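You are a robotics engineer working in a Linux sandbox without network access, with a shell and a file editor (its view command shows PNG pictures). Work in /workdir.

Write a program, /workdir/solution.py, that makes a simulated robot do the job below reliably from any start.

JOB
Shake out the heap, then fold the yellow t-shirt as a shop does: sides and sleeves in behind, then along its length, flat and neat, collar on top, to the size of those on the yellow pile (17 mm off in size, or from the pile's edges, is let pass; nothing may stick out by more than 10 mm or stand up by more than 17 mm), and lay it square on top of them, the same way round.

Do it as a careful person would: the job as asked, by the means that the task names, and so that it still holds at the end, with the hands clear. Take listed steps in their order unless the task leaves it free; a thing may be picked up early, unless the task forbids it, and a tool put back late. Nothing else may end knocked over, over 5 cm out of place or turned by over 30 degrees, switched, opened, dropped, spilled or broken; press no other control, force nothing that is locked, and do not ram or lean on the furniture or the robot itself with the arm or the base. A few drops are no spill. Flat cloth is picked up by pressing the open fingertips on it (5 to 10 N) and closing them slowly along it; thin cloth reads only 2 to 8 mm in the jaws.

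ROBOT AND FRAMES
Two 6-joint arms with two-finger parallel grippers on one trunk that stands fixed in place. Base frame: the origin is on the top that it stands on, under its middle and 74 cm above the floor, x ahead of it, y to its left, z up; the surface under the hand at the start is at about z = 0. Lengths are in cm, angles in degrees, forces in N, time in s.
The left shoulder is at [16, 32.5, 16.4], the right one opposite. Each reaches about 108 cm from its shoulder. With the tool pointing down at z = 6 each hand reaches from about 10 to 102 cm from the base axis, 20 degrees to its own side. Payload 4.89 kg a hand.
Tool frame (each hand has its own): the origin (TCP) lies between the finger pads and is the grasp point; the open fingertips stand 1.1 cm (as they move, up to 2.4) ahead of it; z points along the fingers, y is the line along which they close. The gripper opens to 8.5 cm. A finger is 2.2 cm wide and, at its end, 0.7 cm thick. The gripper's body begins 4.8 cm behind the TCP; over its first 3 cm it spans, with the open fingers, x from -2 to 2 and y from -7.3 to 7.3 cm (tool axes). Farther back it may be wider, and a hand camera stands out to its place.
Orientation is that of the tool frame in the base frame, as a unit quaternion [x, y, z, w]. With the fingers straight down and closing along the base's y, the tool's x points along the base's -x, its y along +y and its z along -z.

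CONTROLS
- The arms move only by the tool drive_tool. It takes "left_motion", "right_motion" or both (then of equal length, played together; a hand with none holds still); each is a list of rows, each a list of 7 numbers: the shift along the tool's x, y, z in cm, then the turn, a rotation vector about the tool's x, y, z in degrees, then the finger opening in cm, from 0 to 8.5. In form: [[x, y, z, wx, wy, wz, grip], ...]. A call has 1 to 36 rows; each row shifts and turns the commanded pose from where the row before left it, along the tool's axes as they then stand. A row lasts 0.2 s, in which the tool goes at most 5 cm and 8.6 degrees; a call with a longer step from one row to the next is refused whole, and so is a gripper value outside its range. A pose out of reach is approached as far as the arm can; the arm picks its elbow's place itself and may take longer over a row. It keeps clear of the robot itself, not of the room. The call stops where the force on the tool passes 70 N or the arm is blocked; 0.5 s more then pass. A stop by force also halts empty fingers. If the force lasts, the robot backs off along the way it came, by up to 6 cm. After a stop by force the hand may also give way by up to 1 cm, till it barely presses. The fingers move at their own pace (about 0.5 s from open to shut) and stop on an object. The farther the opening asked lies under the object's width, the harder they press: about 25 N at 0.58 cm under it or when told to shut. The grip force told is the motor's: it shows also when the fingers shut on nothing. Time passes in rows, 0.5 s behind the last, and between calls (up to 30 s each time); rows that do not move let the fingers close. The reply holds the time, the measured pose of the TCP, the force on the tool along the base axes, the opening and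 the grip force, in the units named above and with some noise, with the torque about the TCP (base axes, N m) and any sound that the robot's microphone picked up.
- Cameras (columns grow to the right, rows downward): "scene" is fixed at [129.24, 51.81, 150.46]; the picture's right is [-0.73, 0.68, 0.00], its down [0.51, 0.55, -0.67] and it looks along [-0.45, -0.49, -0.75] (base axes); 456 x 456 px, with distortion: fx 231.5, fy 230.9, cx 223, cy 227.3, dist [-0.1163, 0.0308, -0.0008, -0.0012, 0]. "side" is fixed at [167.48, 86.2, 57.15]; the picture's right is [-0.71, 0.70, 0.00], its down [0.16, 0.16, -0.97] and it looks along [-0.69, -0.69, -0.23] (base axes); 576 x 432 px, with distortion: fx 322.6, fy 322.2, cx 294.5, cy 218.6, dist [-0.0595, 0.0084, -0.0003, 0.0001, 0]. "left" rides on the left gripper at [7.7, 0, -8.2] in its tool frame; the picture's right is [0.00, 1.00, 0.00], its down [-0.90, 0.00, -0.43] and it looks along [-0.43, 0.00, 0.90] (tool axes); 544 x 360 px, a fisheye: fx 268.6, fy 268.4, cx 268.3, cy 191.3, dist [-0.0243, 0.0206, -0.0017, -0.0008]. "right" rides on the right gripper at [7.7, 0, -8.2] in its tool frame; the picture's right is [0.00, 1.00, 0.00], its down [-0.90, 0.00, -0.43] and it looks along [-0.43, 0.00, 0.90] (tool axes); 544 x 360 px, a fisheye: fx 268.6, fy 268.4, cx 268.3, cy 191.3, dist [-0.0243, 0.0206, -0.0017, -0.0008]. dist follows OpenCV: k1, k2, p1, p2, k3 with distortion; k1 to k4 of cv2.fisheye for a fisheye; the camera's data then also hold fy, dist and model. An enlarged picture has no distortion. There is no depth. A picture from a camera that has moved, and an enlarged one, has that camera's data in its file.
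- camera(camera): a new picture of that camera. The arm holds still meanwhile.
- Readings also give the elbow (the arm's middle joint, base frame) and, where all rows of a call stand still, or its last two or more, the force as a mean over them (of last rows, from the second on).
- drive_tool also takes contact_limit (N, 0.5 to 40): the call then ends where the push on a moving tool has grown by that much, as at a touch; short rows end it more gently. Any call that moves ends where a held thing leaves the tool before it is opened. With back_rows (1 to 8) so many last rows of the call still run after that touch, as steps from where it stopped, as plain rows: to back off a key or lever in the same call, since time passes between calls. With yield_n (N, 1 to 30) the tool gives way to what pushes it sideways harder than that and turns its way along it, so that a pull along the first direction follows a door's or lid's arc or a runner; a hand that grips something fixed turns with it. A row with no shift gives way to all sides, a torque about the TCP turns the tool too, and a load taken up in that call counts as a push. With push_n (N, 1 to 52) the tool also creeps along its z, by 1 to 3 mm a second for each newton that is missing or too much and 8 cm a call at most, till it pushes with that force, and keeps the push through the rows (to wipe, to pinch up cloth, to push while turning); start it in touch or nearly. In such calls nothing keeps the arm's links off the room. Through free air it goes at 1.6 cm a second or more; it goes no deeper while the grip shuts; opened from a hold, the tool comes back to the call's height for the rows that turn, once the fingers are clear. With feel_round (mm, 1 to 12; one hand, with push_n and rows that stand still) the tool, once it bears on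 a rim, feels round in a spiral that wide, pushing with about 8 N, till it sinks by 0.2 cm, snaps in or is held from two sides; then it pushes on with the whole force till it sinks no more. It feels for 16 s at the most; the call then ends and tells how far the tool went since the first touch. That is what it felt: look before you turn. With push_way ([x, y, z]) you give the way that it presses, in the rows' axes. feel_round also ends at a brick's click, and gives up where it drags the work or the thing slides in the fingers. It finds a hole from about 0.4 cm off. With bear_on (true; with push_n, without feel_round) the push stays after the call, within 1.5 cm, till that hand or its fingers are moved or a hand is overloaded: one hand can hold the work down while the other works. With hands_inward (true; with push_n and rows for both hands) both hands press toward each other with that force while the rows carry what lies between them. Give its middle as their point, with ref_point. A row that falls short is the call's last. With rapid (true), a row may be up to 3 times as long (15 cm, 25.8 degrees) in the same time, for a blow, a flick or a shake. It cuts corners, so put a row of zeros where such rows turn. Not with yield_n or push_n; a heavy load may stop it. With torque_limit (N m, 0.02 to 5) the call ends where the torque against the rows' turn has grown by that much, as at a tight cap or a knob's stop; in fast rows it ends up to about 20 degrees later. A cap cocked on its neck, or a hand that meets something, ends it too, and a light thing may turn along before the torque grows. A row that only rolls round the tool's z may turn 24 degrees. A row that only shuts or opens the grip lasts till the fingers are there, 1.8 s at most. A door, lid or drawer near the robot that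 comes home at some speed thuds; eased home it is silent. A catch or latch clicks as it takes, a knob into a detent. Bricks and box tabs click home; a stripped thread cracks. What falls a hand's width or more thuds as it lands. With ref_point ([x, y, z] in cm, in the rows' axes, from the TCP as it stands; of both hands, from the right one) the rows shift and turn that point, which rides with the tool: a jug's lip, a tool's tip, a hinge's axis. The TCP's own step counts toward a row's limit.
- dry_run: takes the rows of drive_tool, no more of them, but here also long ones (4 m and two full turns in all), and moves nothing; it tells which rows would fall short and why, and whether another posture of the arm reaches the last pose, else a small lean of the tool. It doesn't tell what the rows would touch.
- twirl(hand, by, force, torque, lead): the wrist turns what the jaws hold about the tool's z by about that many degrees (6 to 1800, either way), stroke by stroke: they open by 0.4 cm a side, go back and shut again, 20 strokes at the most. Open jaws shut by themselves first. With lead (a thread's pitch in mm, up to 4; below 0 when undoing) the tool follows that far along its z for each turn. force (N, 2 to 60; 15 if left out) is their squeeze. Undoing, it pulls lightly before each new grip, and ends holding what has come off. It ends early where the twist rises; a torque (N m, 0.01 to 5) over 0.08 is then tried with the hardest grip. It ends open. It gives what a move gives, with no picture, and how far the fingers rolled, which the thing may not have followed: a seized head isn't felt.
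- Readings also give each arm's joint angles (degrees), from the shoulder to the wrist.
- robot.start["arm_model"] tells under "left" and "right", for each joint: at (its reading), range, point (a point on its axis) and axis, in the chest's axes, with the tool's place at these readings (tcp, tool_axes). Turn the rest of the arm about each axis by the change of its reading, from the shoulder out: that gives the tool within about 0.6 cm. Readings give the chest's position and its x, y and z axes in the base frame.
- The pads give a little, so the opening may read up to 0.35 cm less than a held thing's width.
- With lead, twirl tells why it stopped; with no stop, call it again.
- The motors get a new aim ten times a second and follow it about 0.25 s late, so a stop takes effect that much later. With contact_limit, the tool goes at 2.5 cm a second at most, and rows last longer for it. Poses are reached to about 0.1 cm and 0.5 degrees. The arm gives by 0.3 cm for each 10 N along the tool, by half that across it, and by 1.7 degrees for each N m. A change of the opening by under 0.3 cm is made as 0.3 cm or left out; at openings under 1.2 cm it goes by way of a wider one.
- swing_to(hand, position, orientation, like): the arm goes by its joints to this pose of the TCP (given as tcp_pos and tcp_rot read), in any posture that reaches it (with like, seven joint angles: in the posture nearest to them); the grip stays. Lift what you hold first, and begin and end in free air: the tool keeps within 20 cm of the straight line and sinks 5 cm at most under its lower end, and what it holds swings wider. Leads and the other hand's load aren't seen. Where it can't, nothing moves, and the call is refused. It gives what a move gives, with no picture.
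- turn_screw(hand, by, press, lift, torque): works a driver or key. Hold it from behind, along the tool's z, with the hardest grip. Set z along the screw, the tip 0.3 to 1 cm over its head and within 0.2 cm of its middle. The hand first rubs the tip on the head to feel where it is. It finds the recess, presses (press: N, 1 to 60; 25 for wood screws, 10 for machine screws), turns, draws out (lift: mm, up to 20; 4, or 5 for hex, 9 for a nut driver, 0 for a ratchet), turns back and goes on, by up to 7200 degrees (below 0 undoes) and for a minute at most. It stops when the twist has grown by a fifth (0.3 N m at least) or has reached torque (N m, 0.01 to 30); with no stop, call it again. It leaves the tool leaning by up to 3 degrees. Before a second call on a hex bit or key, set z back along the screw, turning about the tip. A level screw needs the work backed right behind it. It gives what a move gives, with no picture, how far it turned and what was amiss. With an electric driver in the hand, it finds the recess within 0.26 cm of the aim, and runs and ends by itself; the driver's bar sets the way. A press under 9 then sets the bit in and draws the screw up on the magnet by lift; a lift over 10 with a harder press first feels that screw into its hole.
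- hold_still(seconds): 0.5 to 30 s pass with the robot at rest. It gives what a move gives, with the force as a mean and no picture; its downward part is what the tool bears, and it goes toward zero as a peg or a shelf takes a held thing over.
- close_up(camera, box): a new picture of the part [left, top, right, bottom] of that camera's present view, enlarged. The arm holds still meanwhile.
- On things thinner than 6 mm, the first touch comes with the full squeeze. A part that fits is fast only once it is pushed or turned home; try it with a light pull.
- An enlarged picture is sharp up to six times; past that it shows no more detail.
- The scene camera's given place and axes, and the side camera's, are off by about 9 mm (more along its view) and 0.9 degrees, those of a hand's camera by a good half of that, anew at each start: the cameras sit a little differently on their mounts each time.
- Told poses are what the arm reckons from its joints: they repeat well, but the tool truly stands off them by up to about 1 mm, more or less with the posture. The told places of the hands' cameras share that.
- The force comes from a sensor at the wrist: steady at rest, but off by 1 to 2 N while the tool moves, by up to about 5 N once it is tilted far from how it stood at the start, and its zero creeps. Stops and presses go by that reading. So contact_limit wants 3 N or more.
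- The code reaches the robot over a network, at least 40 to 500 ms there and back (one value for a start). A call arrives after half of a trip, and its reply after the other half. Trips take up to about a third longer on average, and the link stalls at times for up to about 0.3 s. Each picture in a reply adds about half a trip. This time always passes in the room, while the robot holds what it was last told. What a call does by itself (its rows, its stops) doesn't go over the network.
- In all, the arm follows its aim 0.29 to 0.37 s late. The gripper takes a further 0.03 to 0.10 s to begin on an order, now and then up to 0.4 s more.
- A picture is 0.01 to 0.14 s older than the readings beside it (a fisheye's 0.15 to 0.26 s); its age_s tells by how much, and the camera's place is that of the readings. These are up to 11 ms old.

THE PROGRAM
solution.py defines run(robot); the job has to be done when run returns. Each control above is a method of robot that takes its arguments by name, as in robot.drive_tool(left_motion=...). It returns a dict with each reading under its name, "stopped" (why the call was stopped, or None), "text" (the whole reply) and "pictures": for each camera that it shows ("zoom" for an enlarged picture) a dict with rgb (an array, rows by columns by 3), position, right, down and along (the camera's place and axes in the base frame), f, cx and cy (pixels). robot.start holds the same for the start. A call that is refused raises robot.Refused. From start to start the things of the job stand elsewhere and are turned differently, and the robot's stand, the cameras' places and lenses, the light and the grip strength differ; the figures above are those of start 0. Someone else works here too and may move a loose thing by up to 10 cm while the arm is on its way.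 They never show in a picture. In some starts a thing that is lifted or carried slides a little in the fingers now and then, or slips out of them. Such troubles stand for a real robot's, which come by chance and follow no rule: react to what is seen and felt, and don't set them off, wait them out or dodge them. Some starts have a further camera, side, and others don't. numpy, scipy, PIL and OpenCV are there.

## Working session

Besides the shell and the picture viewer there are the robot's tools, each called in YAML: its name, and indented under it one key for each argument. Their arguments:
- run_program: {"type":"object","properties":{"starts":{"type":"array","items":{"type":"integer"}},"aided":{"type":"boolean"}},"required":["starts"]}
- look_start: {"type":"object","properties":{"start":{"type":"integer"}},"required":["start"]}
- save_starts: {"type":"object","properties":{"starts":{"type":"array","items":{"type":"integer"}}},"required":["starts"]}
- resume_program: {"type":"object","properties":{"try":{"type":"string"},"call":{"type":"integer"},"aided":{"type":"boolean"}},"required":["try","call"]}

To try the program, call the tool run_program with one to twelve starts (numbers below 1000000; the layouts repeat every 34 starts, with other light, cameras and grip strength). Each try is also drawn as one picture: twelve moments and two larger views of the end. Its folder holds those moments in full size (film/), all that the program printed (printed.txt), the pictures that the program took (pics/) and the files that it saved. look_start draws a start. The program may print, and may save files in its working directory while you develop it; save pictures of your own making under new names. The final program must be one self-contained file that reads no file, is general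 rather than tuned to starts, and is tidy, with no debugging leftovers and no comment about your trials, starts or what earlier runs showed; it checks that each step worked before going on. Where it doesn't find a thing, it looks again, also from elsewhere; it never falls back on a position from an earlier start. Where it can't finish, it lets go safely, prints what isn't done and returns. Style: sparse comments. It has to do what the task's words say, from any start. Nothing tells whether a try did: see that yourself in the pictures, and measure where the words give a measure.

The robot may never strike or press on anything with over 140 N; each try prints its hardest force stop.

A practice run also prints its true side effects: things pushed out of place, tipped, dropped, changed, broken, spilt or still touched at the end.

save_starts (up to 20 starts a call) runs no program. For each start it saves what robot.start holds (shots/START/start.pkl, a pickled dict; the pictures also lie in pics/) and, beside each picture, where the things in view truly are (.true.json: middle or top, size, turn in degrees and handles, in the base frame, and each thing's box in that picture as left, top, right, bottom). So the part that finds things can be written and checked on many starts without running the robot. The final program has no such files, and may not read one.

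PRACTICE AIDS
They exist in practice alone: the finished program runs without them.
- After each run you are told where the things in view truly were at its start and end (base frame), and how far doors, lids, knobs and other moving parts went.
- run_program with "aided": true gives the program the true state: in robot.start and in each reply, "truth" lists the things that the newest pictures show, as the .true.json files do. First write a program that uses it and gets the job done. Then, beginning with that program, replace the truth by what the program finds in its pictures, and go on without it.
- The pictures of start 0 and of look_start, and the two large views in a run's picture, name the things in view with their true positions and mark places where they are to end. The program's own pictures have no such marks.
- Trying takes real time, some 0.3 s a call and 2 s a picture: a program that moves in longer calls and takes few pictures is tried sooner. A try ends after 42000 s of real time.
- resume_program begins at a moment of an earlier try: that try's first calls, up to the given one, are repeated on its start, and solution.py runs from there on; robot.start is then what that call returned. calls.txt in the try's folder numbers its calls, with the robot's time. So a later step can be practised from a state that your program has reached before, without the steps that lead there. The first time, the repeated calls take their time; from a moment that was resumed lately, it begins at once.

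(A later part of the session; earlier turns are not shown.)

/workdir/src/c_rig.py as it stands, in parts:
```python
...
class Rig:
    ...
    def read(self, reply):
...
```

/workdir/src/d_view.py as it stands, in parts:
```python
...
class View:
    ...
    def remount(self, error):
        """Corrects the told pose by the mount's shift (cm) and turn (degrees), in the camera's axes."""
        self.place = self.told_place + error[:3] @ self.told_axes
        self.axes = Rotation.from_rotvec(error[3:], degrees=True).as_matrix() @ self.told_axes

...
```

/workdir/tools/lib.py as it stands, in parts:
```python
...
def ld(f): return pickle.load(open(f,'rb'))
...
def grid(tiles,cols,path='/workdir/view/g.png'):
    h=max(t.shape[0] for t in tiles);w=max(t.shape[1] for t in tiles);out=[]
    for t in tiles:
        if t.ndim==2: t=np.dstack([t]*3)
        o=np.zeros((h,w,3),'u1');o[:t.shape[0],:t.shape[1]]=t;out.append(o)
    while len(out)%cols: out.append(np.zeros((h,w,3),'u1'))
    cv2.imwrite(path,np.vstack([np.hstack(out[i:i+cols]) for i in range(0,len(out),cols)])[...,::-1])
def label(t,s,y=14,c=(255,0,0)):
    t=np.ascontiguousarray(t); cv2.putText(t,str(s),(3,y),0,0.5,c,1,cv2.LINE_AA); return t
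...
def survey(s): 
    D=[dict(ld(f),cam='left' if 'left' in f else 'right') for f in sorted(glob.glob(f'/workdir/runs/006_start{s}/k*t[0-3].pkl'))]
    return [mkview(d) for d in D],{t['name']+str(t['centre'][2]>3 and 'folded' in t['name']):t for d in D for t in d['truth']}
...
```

```bash
cd /workdir && cat tools/lib.py tools/build.sh tools/fake.py tools/show.py tools/top.py tools/relief.py; cat exp/fl.py
```

```text
import glob,pickle,re,sys,os,json,time
for _f in sorted(glob.glob('/workdir/src/[a-y]_*.py')): exec(compile(open(_f).read(),_f,'exec'))
def ld(f): return pickle.load(open(f,'rb'))
def log(*a): print(*a)
def keep(*a): pass
np.set_printoptions(linewidth=200,suppress=True,precision=2)
def grid(tiles,cols,path='/workdir/view/g.png'):
    h=max(t.shape[0] for t in tiles);w=max(t.shape[1] for t in tiles);out=[]
    for t in tiles:
        if t.ndim==2: t=np.dstack([t]*3)
        o=np.zeros((h,w,3),'u1');o[:t.shape[0],:t.shape[1]]=t;out.append(o)
    while len(out)%cols: out.append(np.zeros((h,w,3),'u1'))
    cv2.imwrite(path,np.vstack([np.hstack(out[i:i+cols]) for i in range(0,len(out),cols)])[...,::-1])
def label(t,s,y=14,c=(255,0,0)):
    t=np.ascontiguousarray(t); cv2.putText(t,str(s),(3,y),0,0.5,c,1,cv2.LINE_AA); return t
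class Stub:
    def __init__(s,state): s.state=state; s.arms=ARMS
ARMS=[Arm(ld('/workdir/shots/2/start.pkl'),h) for h in HANDS]
def mkview(d,errors=None):
    i=HANDS.index(d['cam']); v=View(d['pic'],i); v.hide(*blockers(Stub(d['state']),i))
    if errors is not None: v.remount(errors[i])
    return v
SURVEYS=[0,1,2,9,12,15,17,18,20,27,28,32]
def survey(s): 
    D=[dict(ld(f),cam='left' if 'left' in f else 'right') for f in sorted(glob.glob(f'/workdir/runs/006_start{s}/k*t[0-3].pkl'))]
    return [mkview(d) for d in D],{t['name']+str(t['centre'][2]>3 and 'folded' in t['name']):t for d in D for t in d['truth']}
if os.path.exists('/workdir/view/g.png'): os.remove('/workdir/view/g.png')
#!/bin/bash
cd /workdir; cat $(ls src/[a-y]_*.py) src/dev.py "$@" > solution.py
import pickle,numpy as np,sys,os
from scipy.spatial.transform import Rotation
class Fake:
    Refused=RuntimeError
    def __init__(s,i,g):
        s.start=pickle.load(open(f'/workdir/shots/{i}/start.pkl','rb')); s.cur={k:v for k,v in s.start.items()}; s.g=g
        import json
        s.start['truth']=json.load(open(f'/workdir/shots/{i}/pics/000_scene.true.json'))['things']
        s.arms={h:g['Arm'](s.start,h) for h in('left','right')}; s.calls=0
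    def drive_tool(s,**kw):
        s.cur=dict(s.cur); n=0; s.calls+=1
        for h in('left','right'):
            rows=kw.get(h+'_motion')
            if not rows: continue
            n=len(rows); assert n<=36
            p=np.array(s.cur[h+'_tcp_pos'],float);R=Rotation.from_quat(s.cur[h+'_tcp_rot']).as_matrix(); k=3 if kw.get('rapid') else 1
            for r in rows:
                assert np.linalg.norm(r[:3])<=5*k and np.linalg.norm(r[3:6])<=8.6*k and 0<=r[6]<=8.5,r
                p=p+R@np.array(r[:3]);R=R@Rotation.from_rotvec(r[3:6],degrees=True).as_matrix()
            j=s.arms[h].solve(p,R)[0]
            s.cur.update({h+'_tcp_pos':list(np.round(p,2).tolist()),h+'_tcp_rot':list(Rotation.from_matrix(R).as_quat()),h+'_width':max(0.4,rows[-1][6]),h+'_joint angles':[j[0],j[1],0,*j[2:]]})
        s.cur['clock']+=n*.2+.7
        return s.cur
    def hold_still(s,seconds): s.cur=dict(s.cur); s.cur['clock']+=seconds; return s.cur
    def dry_run(s,**kw): return {'text':''}
    def camera(s,camera): return {'pictures':s.start['pictures'],'truth':s.start['truth']}
    def close_up(s,camera,box): return {'pictures':{'zoom':s.start['pictures'][camera]},'truth':s.start['truth']}
if __name__=='__main__':
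    g={}; exec(open('/workdir/solution.py').read(),g); os.makedirs('/tmp/fk',exist_ok=True); os.chdir('/tmp/fk')
    for i in sys.argv[1:]: print('== start',i); g['run'](Fake(int(i),g))
exec(open('/workdir/tools/lib.py').read())
import sys
fs=sorted(glob.glob(f'/workdir/runs/{sys.argv[1]}/k*.pkl'))
if len(sys.argv)>3: fs=[f for f in fs if re.search(sys.argv[3],f.split('/')[-1])]
grid([label(ld(f)['pic']['rgb'].copy(),f.split('/')[-1]) for f in fs],int(sys.argv[2]))
exec(open('/workdir/tools/lib.py').read())
tiles=[]
half=float(sys.argv[1]); z=float(sys.argv[2])
for f in sys.argv[3:]:
    d=ld(f); v=View(d['pic']); ts=[t for t in d['truth'] if t['name']=='yellow t-shirt']
    c=np.round(np.array(ts[0]['centre'][:2])/5)*5
    g=Grid(c,half,half/350); im,ok=v.flat(g,z)
    for p in ts[0]['own_corners']+[ts[0]['neck']]: cv2.circle(im,tuple(int(x) for x in g.cells(p)),3,(255,0,0),-1)
    for t in d['truth']:
        if t['name']=='folded yellow t-shirt' and t['centre'][2]>3:
            a=heading(t['yaw']); P=[np.array(t['centre'][:2])+a*sx*t['size'][0]/2+perp(a)*sy*t['size'][1]/2 for sx,sy in((1,1),(1,-1),(-1,-1),(-1,1))]
            cv2.polylines(im,[np.round(g.cells(np.array(P))).astype(np.int32)],True,(0,0,255),1)
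    im=np.ascontiguousarray(im[::-1])
    for k in range(-int(half)//5*5,int(half),5):
        p=int((k+half)/g.cell)
        if p<0: continue
        im[::5,p]=0; im[g.size-1-p,::5]=0
        cv2.putText(im,'%d'%(c[0]+k),(p+2,12),0,0.4,(0,0,200)); cv2.putText(im,'%d'%(c[1]+k),(2,g.size-3-p),0,0.4,(0,0,200))
    tiles.append(label(im,f.split('runs/')[-1]+' top %.1f'%ts[0]['top_z'],30)); print(ts[0])
grid(tiles,min(len(tiles),2 if len(tiles)<5 else 3))
exec(open('/workdir/tools/lib.py').read())
def texture(im):
    g=cv2.cvtColor(im,cv2.COLOR_RGB2GRAY).astype(np.float32)
    g=cv2.GaussianBlur(g,(0,0),0.8)-cv2.GaussianBlur(g,(0,0),5)
    return g/np.sqrt(cv2.GaussianBlur(g*g,(0,0),6)+2.0)
def relief(views,g,zs,sig=7):
    cost=[]
    for z in zs:
        T=[texture(v.flat(g,z)[0]) for v in views]; m=np.mean(T,0)
        cost.append(cv2.GaussianBlur(np.mean([(t-m)**2 for t in T],0),(0,0),sig))
    cost=np.array(cost); k=np.clip(cost.argmin(0),1,len(zs)-2)
    a,b,c=(np.take_along_axis(cost,(k+d)[None],0)[0] for d in(-1,0,1))
    return zs[k]+(zs[1]-zs[0])*np.clip((a-c)/(2*(a-2*b+c)+1e-9),-1,1),b
if __name__=='__main__':
    half=float(sys.argv[1]); z0=float(sys.argv[2]); D=[ld(f) for f in sys.argv[3:]]; V=[View(d['pic']) for d in D]
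    t=[t for t in D[0]['truth'] if t['name']=='yellow t-shirt'][0]
    g=Grid(np.round(t['centre'][:2]),half,0.1); H,c=relief(V,g,np.arange(z0-1.5,z0+7,0.25))
    P=g.points(); P[...,2]=H; im=cv2.remap(V[0].rgb,V[0].pixels(P).astype(np.float32),None,cv2.INTER_LINEAR)
    col=cv2.applyColorMap(np.clip((H-z0)/5*255,0,255).astype('u1'),cv2.COLORMAP_JET)[...,::-1]
    s=700/g.size; A=[cv2.resize(x[::-1],None,fx=s,fy=s) for x in(im,col)]
    for r in range(10,g.size,20):
        for q in range(10,g.size,20): cv2.putText(A[1],'%.1f'%(H[::-1][r,q]-z0),(int(q*s)-10,int(r*s)+4),0,0.38,(0,0,0) if 1<H[::-1][r,q]-z0<4.2 else (255,255,255))
    grid(A,2); print(t)
def unw(rig,st): return np.array([rig.unwound(i,st[i]) for i in (0,1)])
def near_yaw(st,ref):
    st=st.copy(); st[...,3]=ref[:,3]+wrap(st[...,3]-ref[:,3]); return st
def pair(P,axis,grip,splay=15,roll=(0,0)):
    u=np.asarray(axis); yaw=bearing(u); s=np.broadcast_to(splay,2)
    return np.array([holding(P[0],yaw-180,grip,u*s[0]+roll),holding(P[1],yaw,grip,-u*s[1]+roll)])
def pinch(rig,st,w,z0=0.0,push=7):
    up=st.copy(); up[:,2]=12+z0; up[:,6]=w
    rig.travel(*up,floor=12); say(rig,'above')
    up=unw(rig,up)
    def Z(z,g): o=up.copy(); o[:,2]=z; o[:,6]=g; return o
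    rig.follow([Z(finger_reach(w)+0.9+z0,w)])
    s=rig.state.copy(); rows=[]
    for k,g in enumerate([w,w,w,w,w*.8,w*.6,w*.4,w*.2,0,0]):
        r=s.copy(); r[:,6]=g; r[:,:2]+=0.06*(k%2==0)*np.array([heading(y) for y in s[:,3]]); rows.append(r)
    rig.play(np.array(rows),push_n=push); say(rig,'pinched'); log(rig.reply.get('text','')[:300])
def look(rig,name,c,r=28):
    rig.travel(pose((c[0]+4,c[1]),46,0,8.5,(10,0)),pose((40,-42),30,60,8.5),floor=14); say(rig,'view')
    return tee(snap(rig,'left',name,at(c,0),r))
def look_pile(rig,name,c,r=20):
    rig.travel(pose((50,5),35,0,8.5),pose((c[0]+4,c[1]),44,0,8.5,(10,0)),floor=18); say(rig,'view')
    return tee(snap(rig,'right',name,at(c,5),r))
def release(rig,back,grip=2.5,rise=4):
    e=rig.state.copy(); e[:,6]=grip; e[:,2]+=0.06
    e2=e.copy(); e2[:,2]+=0.06
    e3=e.copy(); e3[:,:2]+=back; e3[:,2]+=rise
    rig.follow([e,e2,e3]); say(rig,'released')
def begin(robot):
    for k,v in MODEL.items(): robot.start.setdefault(k,v)
    return Rig(robot)
LEANS=np.array([(x,y) for x in range(-60,61,10) for y in range(-60,61,10) if math.hypot(x,y)<=61],float)
def held_states(tips,yaw,leans):
    s=np.zeros((len(leans),7)); s[:,3]=yaw; s[:,4:6]=leans
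    s[:,:3]=tips-REACH*rotations(s)[...,2]; return s
def relean(rig,keys,need=3.0):
    """keep fingertips and yaw, change leans as little as needed"""
    tips=fingertips(keys); layers=[]
    for k,key in enumerate(keys):
        o=[]
        for i in (0,1):
            S=held_states(tips[k,i],key[i,3],key[i,4:6]+LEANS); S[:,6]=key[i,6]
            j,l,r=rig.arms[i].solve(S[:,:3],rotations(S))
            r=np.minimum(r,(l[:,4:10,:,2].min(-1)-LINK_RADII[4:10]).min(-1)+2)
            c=np.linalg.norm(LEANS,axis=1)+20*np.maximum(0,need+1-r); b=np.argsort(c)[:20]; o.append((S[b],l[b],c[b]))
        g=arms_gap(o[0][1][:,None],o[1][1][None]); c=(o[0][2][:,None]+o[1][2][None]+20*np.maximum(0,need-g)).ravel()
        b=np.argsort(c)[:60]; layers.append((np.stack([o[0][0][b//20],o[1][0][b%20]],1),c[b]))
    tot=layers[0][1]; back=[]
    for (A,_),(B,c) in zip(layers,layers[1:]):
        t=tot[:,None]+0.03*((A[:,None,:,4:6]-B[None,:,:,4:6])**2).sum((-1,-2)); back.append(t.argmin(0)); tot=t.min(0)+c
    idx=[tot.argmin()]
    for b in back[::-1]: idx.append(b[idx[-1]])
    return np.array([l[0][k] for l,k in zip(layers,idx[::-1])])
def pinch2(rig,st,w,z0=0.0,push=7):
    up=st.copy(); up[:,2]=10+z0; up[:,6]=w
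    rig.travel(*up,floor=10); say(rig,'above')
    up=unw(rig,up); up[:,2]=finger_reach(w)+0.8+z0
    rig.follow([up])
    s=rig.state.copy(); s[:,2]-=0.02
    rig.play(np.array([s,s,s,s]),push_n=push); say(rig,'touch')
    s=rig.state.copy(); rows=[]
    for k,g in enumerate(np.r_[np.linspace(w,0,5)[1:],0]):
        r=s.copy(); r[:,6]=g; r[:,2]+=finger_reach(g)-finger_reach(w)+0.04*(k+1); rows.append(r)
    rig.play(np.array(rows)); say(rig,'pinched')
def stereo(rig,name,c,r=20,z=38):
    for k,d in enumerate((-5,5)):
        rig.travel(pose((c[0]+2,c[1]+d),z,0,8.5,(10,0)),pose((40,-42),30,60,8.5),floor=14)
        t=tee(snap(rig,'left',name+'_%d'%k,at(c,1),r))
    say(rig,'view'); return t
```

```bash
cd /workdir && cat exp/e5.py; echo ------; cat exp/f1.py; echo ------; cat exp/f3.py; echo -----; head -c 1500 exp/cam2.py; ls runs; ls runs/006_start0 runs/007_start2 runs/010_start2
```

```text
def tip(w): return 1.1+math.sqrt(32.66-(w/2-0.6)**2)-4.398
def run(robot):
    CAMS.update(robot.start['pictures'])
    rig=Rig(robot); s=which(robot)
    order=[2,9,11,14,16,17,19,21,25,29]; v=order.index(s)
    sh=tee(robot.start); oc=np.array(sh['own_corners'])[:,:2]; c=np.array(sh['centre'])[:2]
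    far=c[0]+31; mid=-6.0
    def pinch(A,B,w=3.5,lean=15,force=True,z0=0.9):
        u=unit(A-B); yaw=bearing(u)
        mk=lambda z,g:np.array([pose(A+u*2.3*math.sin(math.radians(lean)),z,yaw-180,g,u*lean),pose(B-u*2.3*math.sin(math.radians(lean)),z,yaw,g,-u*lean)])
        up=mk(14,w); rig.travel(*up,floor=14); say(rig,'above')
        up=np.array([rig.unwound(i,up[i]) for i in (0,1)])
        def Z(z,g): o=up.copy(); o[:,2]=z; o[:,6]=g; return o
        if force:
            rig.follow([Z(tip(w)+z0,w)]); say(rig,'near')
            st=rig.state.copy(); rows=[]
            for k,g in enumerate([w,w,w,w*.75,w*.5,w*.25,0,0]):
                r=st.copy(); r[:,6]=g; r[:,2]+=0.002*k; rows.append(r)
            rig.play(np.array(rows),push_n=7)
        else:
            z=tip(w)+0.15
            rig.follow([Z(z+1.5,w),Z(z,w),Z(z,w),Z(z+.06,w*.75),Z(z+.12,w*.5),Z(z+.18,w*.25),Z(z+.24,0),Z(z+.3,0)])
        say(rig,'pinched')
    def pair(x,z,gap,lean=15,g=0):
        return np.array([pose((x,mid+gap/2),z,-90,g,(0,lean)),pose((x,mid-gap/2),z,90,g,(0,-lean))])
    def stretch(x,z,gap,most):
        rig.follow([pair(x,z,most)],contact_limit=4); say(rig,'stretch')
        return dist(rig.state[0,:2],rig.state[1,:2])
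    def shake(x,z,gap):
        a,b=pair(x,z,gap),pair(x,z-10,gap)
        rig.follow([b,b,a,a,b,b,a],step=14,turn=24,rapid=True); say(rig,'shake')
    def lay(kind,gap,hang,sign):
        end=(far-6-hang) if sign<0 else far-8
        X=lambda d:end-sign*d
        if kind==0:
            rig.follow([pair(X(hang+6),hang+5,gap),pair(X(hang-2),hang-3,gap),pair(X(8),6,gap),pair(X(0),3.2,gap)],step=[4.6,3,3,3])
        elif kind==1:
            rig.follow([pair(X(10),hang+8,gap)])
            rig.follow([pair(X(hang+6),hang+6,gap),pair(X(hang-2),hang-12,gap),pair(X(10),6,gap),pair(X(0),3.2,gap)],step=[14.5,14.5,14.5,4],turn=24,rapid=True)
        elif kind==2:
            rig.follow([pair(X(hang+8),hang+5,gap),pair(X(hang+2),hang-6,gap),pair(X(18),5,gap),pair(X(0),3.2,gap)],step=[4.6,4.6,4.6,4.6])
        say(rig,'laid')
        rig.follow([pair(end,3.2,gap,g=4),pair(end,3.25,gap,g=4),pair(end,8,gap+4,g=4)])
    def look(name):
        rig.travel(pose((far-20,mid),50,0,8.5,(10,0)),pose((45,-42),35,60,8.5)); say(rig,'view')
        rep=snap(rig,'left',name+'_wide'); snap(rig,'left',name,np.array([far-25,mid,0]),30)
        return tee(rep)
    A,B=sorted([oc[2],oc[3]],key=lambda p:-p[1])
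    pinch(A+unit(c-A)*1.0,B+unit(c-B)*1.0,w=3.0,force=v%2==0)
    up=rig.state.copy(); up[:,2]=12
    rig.follow([up,pair(42,42,26)]); say(rig,'lifted')
    gap=stretch(42,42,26,48)-1.0
    shake(42,42,gap)
    snap(rig,'side','hang1',np.array([42,mid,28.]),32); snap(rig,'left','hang1l')
    lay(v%3,gap,35,-1)
    t=look('lay1')
    if t['lies_open']<0.15: return
    oc=np.array(t['own_corners'])[:,:2]; neck=np.array(t['neck'])[:2]; c=np.array(t['centre'])[:2]
    if v<5: P=[p+unit(c-p)*2.0 for p in oc[:2]]
    else: P=[neck+0.6*(p-neck) for p in oc[2:]]; P=[p+unit(oc[:2].mean(0)-neck)*0.5 for p in P]
    A,B=sorted(P,key=lambda p:-p[1])
    pinch(A,B,w=4.0,force=v%2==1)
    g0=dist(A,B)-1
    up=rig.state.copy(); up[:,2]=8
    rig.follow([up,pair(42,46,g0)]); say(rig,'lifted')
    gap=stretch(42,46,g0,40)-0.7
    if v%2: shake(42,46,gap)
    snap(rig,'side','hang2',np.array([42,mid,28.]),32)
    lay((v+1)%3,gap,40,1 if v in (0,1,2,5,6) else -1)
    look('lay2')
------
def unw(rig,st): return np.array([rig.unwound(i,st[i]) for i in (0,1)])
def near_yaw(st,ref):
    st=st.copy(); st[...,3]=ref[:,3]+wrap(st[...,3]-ref[:,3]); return st
def pair(P,axis,grip,splay=15,roll=(0,0)):
    u=np.asarray(axis); yaw=bearing(u)
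    return np.array([holding(P[0],yaw-180,grip,u*splay+roll),holding(P[1],yaw,grip,-u*splay+roll)])
def pinch(rig,st,w,z0=0.0):
    up=st.copy(); up[:,2]=12+z0; up[:,6]=w
    rig.travel(*up,floor=12); say(rig,'above')
    up=unw(rig,up)
    def Z(z,g): o=up.copy(); o[:,2]=z; o[:,6]=g; return o
    rig.follow([Z(finger_reach(w)+0.9+z0,w)])
    s=rig.state.copy(); rows=[]
    for k,g in enumerate([w,w,w,w*.75,w*.5,w*.25,0,0]):
        r=s.copy(); r[:,6]=g; r[:,2]+=0.002*k; rows.append(r)
    rig.play(np.array(rows),push_n=7); say(rig,'pinched')
def look(rig,name,c,r=28):
    rig.travel(pose((c[0]+4,c[1]),46,0,8.5,(10,0)),pose((40,-42),30,60,8.5),floor=14); say(rig,'view')
    return tee(snap(rig,'left',name,at(c,0),r))
def side_fold(rig,pts,o,a,sign,f,w,roll_end,tag):
    """pts: left hand's and right hand's point"""
    n=perp(a)*sign
    axis=a*np.sign((pts[0]-pts[1])@a)
    pinch(rig,pair([at(p,0) for p in pts],axis,w),w)
    d=np.array([(p-o)@n-f-w/2 for p in pts]); base=np.array([p-n*((p-o)@n-f) for p in pts])
    keys=[]
    for t in (25,50,75,100,125,150,180):
        c,s=math.cos(math.radians(t)),math.sin(math.radians(t))
        P=[at(base[i]+n*(d[i]*c+0.7*t/180),0.5+0.9*d[i]*s+1.0*t/180) for i in (0,1)]
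        keys.append(near_yaw(pair(P,axis,0,roll=-n*roll_end*t/180),rig.state))
    log('room',rig.room(np.array(keys)).round(1))
    rig.follow(keys[:4],step=3); say(rig,'half'); snap(rig,'side',tag+'mid',at(o+a*20,3),28)
    rig.follow(keys[4:],step=3); say(rig,'over'); snap(rig,'left',tag+'l'); snap(rig,'right',tag+'r')
    e=keys[-1].copy(); e[:,6]=2.5; e[:,2]+=0.05
    e2=e.copy(); e2[:,2]+=0.05
    e3=e.copy(); e3[:,:2]-=n*3; e3[:,2]+=4
    rig.follow([e,e2,e3]); say(rig,'released')
def run(robot):
    for k,v in MODEL.items(): robot.start.setdefault(k,v)
    rig=Rig(robot)
    o=np.array([19.15,-3.05]); a=heading(-2)
    S=lambda u,v:o+a*u+perp(a)*v
    side_fold(rig,[np.array([33.5,17.2]),np.array([58.7,10.2])],o,a,1,9.45,3.0,35,'L')
    look(rig,'fold1',S(20,0))
    side_fold(rig,[np.array([59.0,-19.2]),np.array([33.0,-24.0])],o,a,-1,9.45,3.0,35,'R')
    look(rig,'fold2',S(20,0))
    snap(rig,'side','fold2s',at(S(20,0),3),28)
------
def side_fold(rig,pts,o,a,sign,f,w,roll_end,tag,zend,gap):
    n=perp(a)*sign
    axis=a*np.sign((pts[0]-pts[1])@a)
    pinch2(rig,pair([at(p,0) for p in pts],axis,w,splay=10),w)
    snap(rig,'left',tag+'pl'); snap(rig,'right',tag+'pr')
    d=np.array([(p-o)@n-f-w/2 for p in pts]); base=np.array([p-n*((p-o)@n-f) for p in pts])
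    keys=[]
    for t in (25,50,75,100,125,150,180):
        c,s=math.cos(math.radians(t)),math.sin(math.radians(t))
        P=[at(base[i]+n*(d[i]*c+0.3*t/180),0.5+0.9*d[i]*s+(zend-0.5)*t/180) for i in (0,1)]
        keys.append(near_yaw(pair(P,axis,0,splay=10,roll=-n*roll_end*t/180),rig.state))
    log('room',rig.room(np.array(keys)).round(1))
    rig.follow(keys,step=3.5); say(rig,'over'); snap(rig,'left',tag+'l'); snap(rig,'right',tag+'r')
    e=keys[-1].copy(); e[:,6]=gap; e[:,2]+=0.1
    e2=e.copy(); e2[:,:2]-=n*0.1
    e3=e.copy(); e3[:,:2]-=n*3.5
    e4=e3.copy(); e4[:,:2]-=n*1; e4[:,2]+=4
    rig.follow([e,e2,e3,e4],step=[3,3,1.2,4.6]); say(rig,'released')
def sides(rig):
    o=np.array([19.15,-3.05]); a=heading(-2)
    S=lambda u,v:o+a*u+perp(a)*v
    side_fold(rig,[np.array([30.6,19.2]),np.array([58.7,10.9])],o,a,1,9.0,2.5,35,'L',1.2,1.4)
    side_fold(rig,[np.array([59.0,-19.9]),np.array([28.7,-26.6])],o,a,-1,9.0,2.5,55,'R',1.6,1.4)
    stereo(rig,'fold2',S(20,0),26,44)
    snap(rig,'side','fold2s',at(S(20,0),3),24)
def zfold(rig):
    o=np.array([19.0,-3.0]); a=heading(-2.2); n=perp(a)
    S=lambda u,v:o+a*u+n*v
    w=3.5; V=(7.7,-7.7)
    pinch2(rig,pair([at(S(2.6,v),0) for v in V],n,w),w,z0=0.4)
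    snap(rig,'left','pl'); snap(rig,'right','pr')
    K=lambda u,z,roll=0:near_yaw(pair([at(S(u,v),z) for v in V],n,0,roll=a*roll),rig.state)
    rig.follow([K(5,5),K(14,19),K(24,32),K(32,41)],step=4); say(rig,'lifted'); snap(rig,'side','hang',at(S(32,0),21),25); snap(rig,'left','hangl')
    # hem to touch at u=32; fold at u=14; collar to end at u=37
    rig.follow([K(32,38.5),K(27,35),K(21,29),K(15,21.5)],step=3); say(rig,'hem down'); snap(rig,'side','hemdown',at(S(24,0),10),22)
    rig.follow([K(20,19,5),K(26,14.5,15),K(31,8.5,25),K(34.5,1.8,35)],step=3); say(rig,'over'); snap(rig,'side','over',at(S(26,0),3),18)
    e=rig.state.copy(); e[:,6]=1.6; e[:,2]+=0.1
    e2=e.copy(); e2[:,:2]+=a*0.1
    e3=e.copy(); e3[:,:2]+=a*3.5
    e4=e3.copy(); e4[:,:2]+=a*1; e4[:,2]+=4
    rig.follow([e,e2,e3,e4],step=[3,3,1.2,4.6]); say(rig,'released')
    stereo(rig,'final',S(26,0),18); snap(rig,'side','finals',at(S(26,0),2),16)
def run(robot):
    rig=begin(robot)
    if robot.start['clock']<100: sides(rig)
    else: zfold(rig)
-----
CAMDATA={'scene': {'position': [-61.28, -163.11, 75.25], 'right': [0.988, -0.1543, 0.0], 'down': [-0.0493, -0.3159, -0.9475], 'along': [0.1462, 0.9362, -0.3197], 'f': 208.9, 'cx': 223.0, 'cy': 227.3, 'fy': 208.4, 'dist': [-0.1163, 0.0308, -0.0008, -0.0012, 0.0], 'model': 'radial', 'age_s': 0.053, 'shape': (456, 456, 3)}, 'right': {'position': [43.2, -50.41, 35.53], 'right': [-0.0001, 1.0, -0.0028], 'down': [0.9013, 0.0012, 0.4332], 'along': [0.4332, -0.0025, -0.9012], 'f': 268.6, 'cx': 268.3, 'cy': 191.3, 'fy': 268.4, 'dist': [-0.0243, 0.0206, -0.0017, -0.0008], 'model': 'fisheye', 'age_s': 0.195, 'shape': (360, 544, 3)}, 'left': {'position': [48.39, 2.58, 38.43], 'right': [0.0003, 1.0, -0.0006], 'down': [0.9022, 0.0, 0.4314], 'along': [0.4314, -0.0007, -0.9022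], 'f': 268.6, 'cx': 268.3, 'cy': 191.3, 'fy': 268.4, 'dist': [-0.0243, 0.0206, -0.0017, -0.0008], 'model': 'fisheye', 'age_s': 0.198, 'shape': (360, 544, 3)}, 'side': {'position': [146.99, 92.17, 86.41], 'right': [-0.4039, 0.9148, 0.0], 'down': [0.3372, 0.1489, -0.9296], 'along': [-0.8504, -0.3755, -0.3686], 'f': 360.6, 'cx': 294.5, 'cy': 218.6, 'fy': 360.2, 'dist': [-0.0595, 0.0084, -0.0003, 0.0001, 0.0], 'model': 'radial', 'age_s': 0.046, 'shape': (432, 576, 3)}}
CAMS.update({k:dict(p,rgb=np.zeros(p['shape'],'u1')) for k,p in CAMDATA.items()})
MODEL={'arm_model': {'left': {'at': [26.11, 18.06, 0.0, 75.32, 93.4, 90.01, 26.14], 'range': [[-170.0, 170.0], [-95.0, 112.0], [0.0, 0.0], [2.0, 164.0], [-66.0, 273.0], [-170.0003_start9
004_start9
005_start21
005_start29
005_start9
006_start0
006_start1
006_start12
006_start15
006_start17
006_start18
006_start2
006_start20
006_start27
006_start28
006_start32
006_start9
007_start11
007_start14
007_start16
007_start17
007_start19
007_start2
007_start21
007_start25
007_start29
007_start9
008_start2
009_start2
010_start2
011_start2
runs/006_start0:
calls.txt
film
film.png
k001_left0.pkl
k002_right0.pkl
k003_left1.pkl
k004_right1.pkl
k005_left2.pkl
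k006_right2.pkl
k007_left3.pkl
k008_right3.pkl
k009_dry.pkl
pics
printed.txt
solution.py

runs/007_start2:
calls.txt
film
film.png
k001_hang1.pkl
k002_hang1l.pkl
k003_lay1_wide.pkl
k004_lay1.pkl
k005_hang2.pkl
k006_lay2_wide.pkl
k007_lay2.pkl
log.txt
pics
printed.txt
solution.py

runs/010_start2:
calls.txt
film
film.png
k001_pl.pkl
k002_pr.pkl
k003_hang.pkl
k004_hangl.pkl
k005_hemdown.pkl
k006_over.pkl
k007_final_0.pkl
k008_final_1.pkl
k009_finals.pkl
log.txt
pics
printed.txt
solution.py
```

```bash
cd /workdir && cat runs/007_start2/log.txt | cut -c1-220; cat runs/010_start2/log.txt | cut -c1-220; python3 - <<'E'
import json
d=json.load(open('/workdir/shots/0/pics/000_scene.true.json'))
for t in d['things']: print(t)
print({k:v for k,v in d.items() if k!='things'})
E
```

```text
above t=4.2 real=11 l:[29.56, -2.69, 13.98] F[-0.1, -0.1, 0.2] w3.0 r:[39.49, -19.52, 13.98] F[0.0, 0.6, 0.2] w3.0 
near t=5.7 real=37 l:[29.55, -2.66, 3.24] F[0.0, 0.0, 0.6] w3.0 r:[39.55, -19.54, 3.28] F[-0.9, 0.9, 0.9] w3.0 
pinched t=8.9 real=255 l:[29.7, -2.87, 2.9] F[-1.0, 0.6, 7.5] w0.4 r:[39.61, -19.44, 2.94] F[0.9, 1.3, 7.5] w0.29 
lifted t=12.1 real=451 l:[41.64, 6.88, 42.06] F[-0.4, 0.1, 0.2] w0.36 r:[41.97, -18.77, 41.88] F[-0.4, 0.6, -0.4] w0.29 
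stretch t=17.0 real=655 l:[41.99, 15.59, 41.99] F[0.6, -2.6, -0.5] w0.36 r:[41.94, -27.54, 41.95] F[-0.2, 4.0, -0.1] w0.29 stopped in row 3 (left hand): the force on the tool changed by as much as was asked; the commande
shake t=19.3 real=765 l:[41.97, 15.1, 42.0] F[0.0, -2.1, 0.1] w0.36 r:[42.02, -27.12, 42.04] F[-0.1, 2.3, -1.4] w0.29 
    hang1 [[39.9, 10.4, 12.9], [40.3, -18.5, 13.4], [42.1, -27.9, 39.0], [41.9, 15.6, 39.5]] [41.9, -4.0, 29.5] 0.14 41.5
    hang1l [[39.9, 10.4, 12.9], [40.2, -18.4, 13.4], [42.1, -27.9, 39.0], [41.9, 15.6, 39.5]] [41.9, -4.0, 29.5] 0.14 41.5
laid t=26.4 real=1039 l:[27.39, 15.03, 4.19] F[-0.2, -2.3, 0.3] w0.36 r:[27.91, -27.0, 4.37] F[0.7, 1.8, -0.2] w0.29 
view t=32.0 real=1120 l:[45.49, -6.15, 50.06] F[-0.1, 0.0, -0.1] w8.51 r:[45.05, -41.97, 35.0] F[-1.1, 0.9, 0.1] w8.47 
    lay1_wide [[50.5, 9.3, 0.4], [53.5, -19.5, 0.2], [28.7, -28.5, 0.4], [25.5, 13.0, 1.8]] [37.5, -5.8, 0.6] 0.64 3.1
    lay1 [[50.5, 9.3, 0.4], [53.5, -19.5, 0.2], [28.7, -28.5, 0.4], [25.5, 13.0, 1.8]] [37.5, -5.8, 0.6] 0.64 3.1
above t=36.3 real=1135 l:[48.94, 8.68, 13.94] F[-0.3, 0.6, -0.2] w4.01 r:[51.98, -18.81, 14.0] F[-1.4, 0.7, -0.5] w4.01 
pinched t=40.8 real=1213 l:[48.99, 8.46, 2.8] F[-0.8, 0.2, 1.6] w0.36 r:[52.03, -18.89, 2.77] F[-0.3, 0.8, 2.8] w0.29 
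lifted t=44.0 real=1286 l:[41.8, 6.61, 45.9] F[-0.2, -0.7, -0.1] w0.36 r:[41.71, -18.74, 45.93] F[-0.5, 0.9, -0.4] w0.29 
stretch t=46.4 real=1335 l:[41.91, 9.37, 45.97] F[0.4, -4.2, 0.2] w0.36 r:[41.89, -21.45, 45.97] F[-0.8, 4.3, -0.8] w0.29 stopped in row 2 (right hand): the force on the tool changed by as much as was asked; the commande
    hang2 [[42.0, 11.2, 43.1], [41.9, -21.7, 43.6], [44.3, -20.7, 10.7], [43.5, 14.3, 14.8]] [41.6, -3.5, 5.6] 0.11 45.4
laid t=51.4 real=1442 l:[57.96, 9.14, 3.36] F[-1.1, -3.7, -0.5] w0.36 r:[57.69, -21.16, 3.3] F[-1.0, 3.0, 0.4] w0.29 
view t=57.0 real=1476 l:[45.56, -6.16, 49.96] F[-0.1, 1.3, -0.5] w8.51 r:[45.07, -41.98, 35.08] F[0.5, 0.2, 0.0] w8.51 
    lay2_wide [[58.5, 10.5, 0.2], [59.3, -20.3, 0.7], [26.9, -27.2, 0.5], [30.0, 19.5, 1.5]] [19.9, -2.9, 0.3] 0.93 2.4
    lay2 [[58.5, 10.5, 0.2], [59.3, -20.3, 0.7], [26.9, -27.2, 0.5], [30.0, 19.5, 1.5]] [19.9, -2.9, 0.3] 0.93 2.4
above t=118.6 real=31 l:[21.72, 5.29, 10.56] F[0.2, 0.6, -0.2] w3.51 r:[21.3, -11.35, 10.42] F[-0.1, 0.3, -0.6] w3.51 
touch t=122.9 real=133 l:[21.93, 4.99, 2.8] F[-1.1, 1.6, 6.7] w3.51 r:[21.2, -11.25, 2.99] F[-0.7, 0.3, 0.8] w3.55 
pinched t=130.1 real=307 l:[21.9, 4.97, 2.98] F[0.6, -0.6, 2.8] w0.29 r:[21.26, -11.25, 3.25] F[0.2, 0.7, -0.2] w0.29 
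    pl [[59.9, 1.9, 3.2], [60.5, -10.3, 1.3], [32.6, -8.0, 3.2], [31.8, -0.7, 1.1]] [20.0, -2.8, 1.1] 0.55 4.0
    pr [[59.9, 1.9, 3.2], [60.5, -10.3, 1.3], [32.6, -8.0, 3.2], [31.8, -0.7, 1.1]] [20.0, -2.8, 1.1] 0.55 4.0
lifted t=135.3 real=409 l:[51.27, 4.31, 43.16] F[0.0, -0.3, 0.0] w0.29 r:[50.74, -12.45, 43.11] F[-0.7, 0.4, -0.6] w0.29 
    hang [[54.4, 2.5, 1.4], [54.5, -8.8, 0.9], [55.7, -12.8, 29.1], [55.4, 0.0, 29.3]] [49.9, -3.7, 41.4] 0.09 42.3
    hangl [[54.5, 2.5, 1.4], [55.0, -9.1, 0.9], [55.4, -13.5, 29.2], [55.0, -0.1, 29.3]] [49.9, -3.7, 41.4] 0.09 42.3
hem down t=139.4 real=479 l:[34.41, 4.9, 23.83] F[0.0, -0.5, -0.2] w0.29 r:[33.66, -11.88, 23.8] F[-0.2, 1.1, -0.4] w0.29 
    hemdown [[53.1, 4.3, 3.2], [53.5, -10.3, 1.6], [38.3, -12.7, 9.8], [37.9, 0.7, 9.5]] [33.0, -3.1, 22.1] 0.3 23.0
over t=143.0 real=566 l:[55.07, 3.85, 3.66] F[-0.6, 0.4, -0.1] w0.29 r:[54.56, -12.59, 3.73] F[-0.3, 1.1, 0.6] w0.25 
    over [[54.4, 3.7, 0.2], [53.8, -10.2, 1.0], [47.5, -10.4, 1.1], [45.6, -0.2, 1.2]] [53.7, -4.2, 3.3] 0.28 4.2
released t=145.6 real=633 l:[59.6, 3.71, 7.78] F[0.2, 1.6, -2.0] w1.56 r:[59.06, -12.74, 7.86] F[0.3, 1.1, -0.7] w1.56 
    final_0 [[54.2, 3.5, 0.7], [53.9, -10.2, 0.8], [47.3, -10.3, 1.2], [45.5, -0.2, 1.1]] [55.3, -4.2, 0.2] 0.3 4.1
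    final_1 [[54.2, 3.5, 0.7], [53.9, -10.2, 0.8], [47.3, -10.3, 1.2], [45.5, -0.2, 1.1]] [55.3, -4.2, 0.2] 0.3 4.1
view t=151.7 real=658 l:[46.98, 0.97, 37.96] F[-1.1, 0.5, -0.3] w8.47 r:[40.03, -41.93, 30.02] F[-0.7, 1.2, 0.9] w8.51 
    finals [[54.2, 3.5, 0.7], [53.9, -10.2, 0.8], [47.3, -10.3, 1.2], [45.5, -0.2, 1.1]] [55.3, -4.2, 0.2] 0.3 4.1
{'name': 'yellow t-shirt', 'centre': [12.5, 18.5, 3.2], 'corners': [[9.0, 29.2, 0.4], [7.6, 6.8, 0.8], [16.4, 8.4, 0.2], [14.6, 30.5, 0.4]], 'top_z': 11.1, 'own_corners': [[6.6, 23.7, 0.1], [12.4, 19.3, 0.1], [9.1, 8.0, 0.1], [14.1, 27.8, 0.1]], 'lies_open': 0.21, 'neck': [16.9, 11.0, 0.5], 'box': [291, 244, 315, 268]}
{'name': 'folded yellow t-shirt', 'centre': [33.2, 38.7, 3.9], 'size': [18.9, 22.9, 2.1], 'yaw': 39.0, 'tilt': 0, 'foot_top_z': [2.9, 5.0], 'box': [296, 274, 329, 302]}
{'name': 'folded yellow t-shirt', 'centre': [34.0, 39.5, 1.8], 'size': [18.9, 22.9, 2.1], 'yaw': 37.0, 'tilt': 0, 'foot_top_z': [0.6, 3.0], 'box': [294, 276, 324, 304]}
{'name': 'stock board', 'centre': [33.4, 38.9, 0.4], 'size': [21.0, 25.5, 0.8], 'yaw': 38.0, 'tilt': 0, 'foot_top_z': [0.0, 0.8], 'box': [292, 274, 331, 307]}
{'time_s': 0.0}
```

```bash
cd /workdir && cat > /tmp/t.py <<'E'
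exec(open('/workdir/tools/lib.py').read())
E=ld('/tmp/E.pkl');TB=ld('/tmp/TB.pkl')
tiles=[]
for s in (0,12,28):
    V,T=survey(s)
    for v in V:
        v.remount(E[s][v.hand]); tiles.append(label(cv2.resize(v.rgb*np.where(v.clear,1,0.5)[...,None].astype('f4'),None,fx=0.8,fy=0.8).astype('u1'),s))
    print(s,{k:(t['centre'],t.get('size'),t.get('top_z')) for k,t in T.items()})
grid(tiles,4)
E
python3 /tmp/t.py
```

```text
0 {'yellow t-shirtFalse': ([12.5, 18.5, 3.2], None, 11.1), 'folded yellow t-shirtTrue': ([33.2, 38.7, 3.9], [18.9, 22.9, 2.1], None)}
12 {'yellow t-shirtFalse': ([4.3, 15.7, 3.2], None, 11.1)}
28 {'yellow t-shirtFalse': ([14.8, 9.9, 3.2], None, 11.1)}
```

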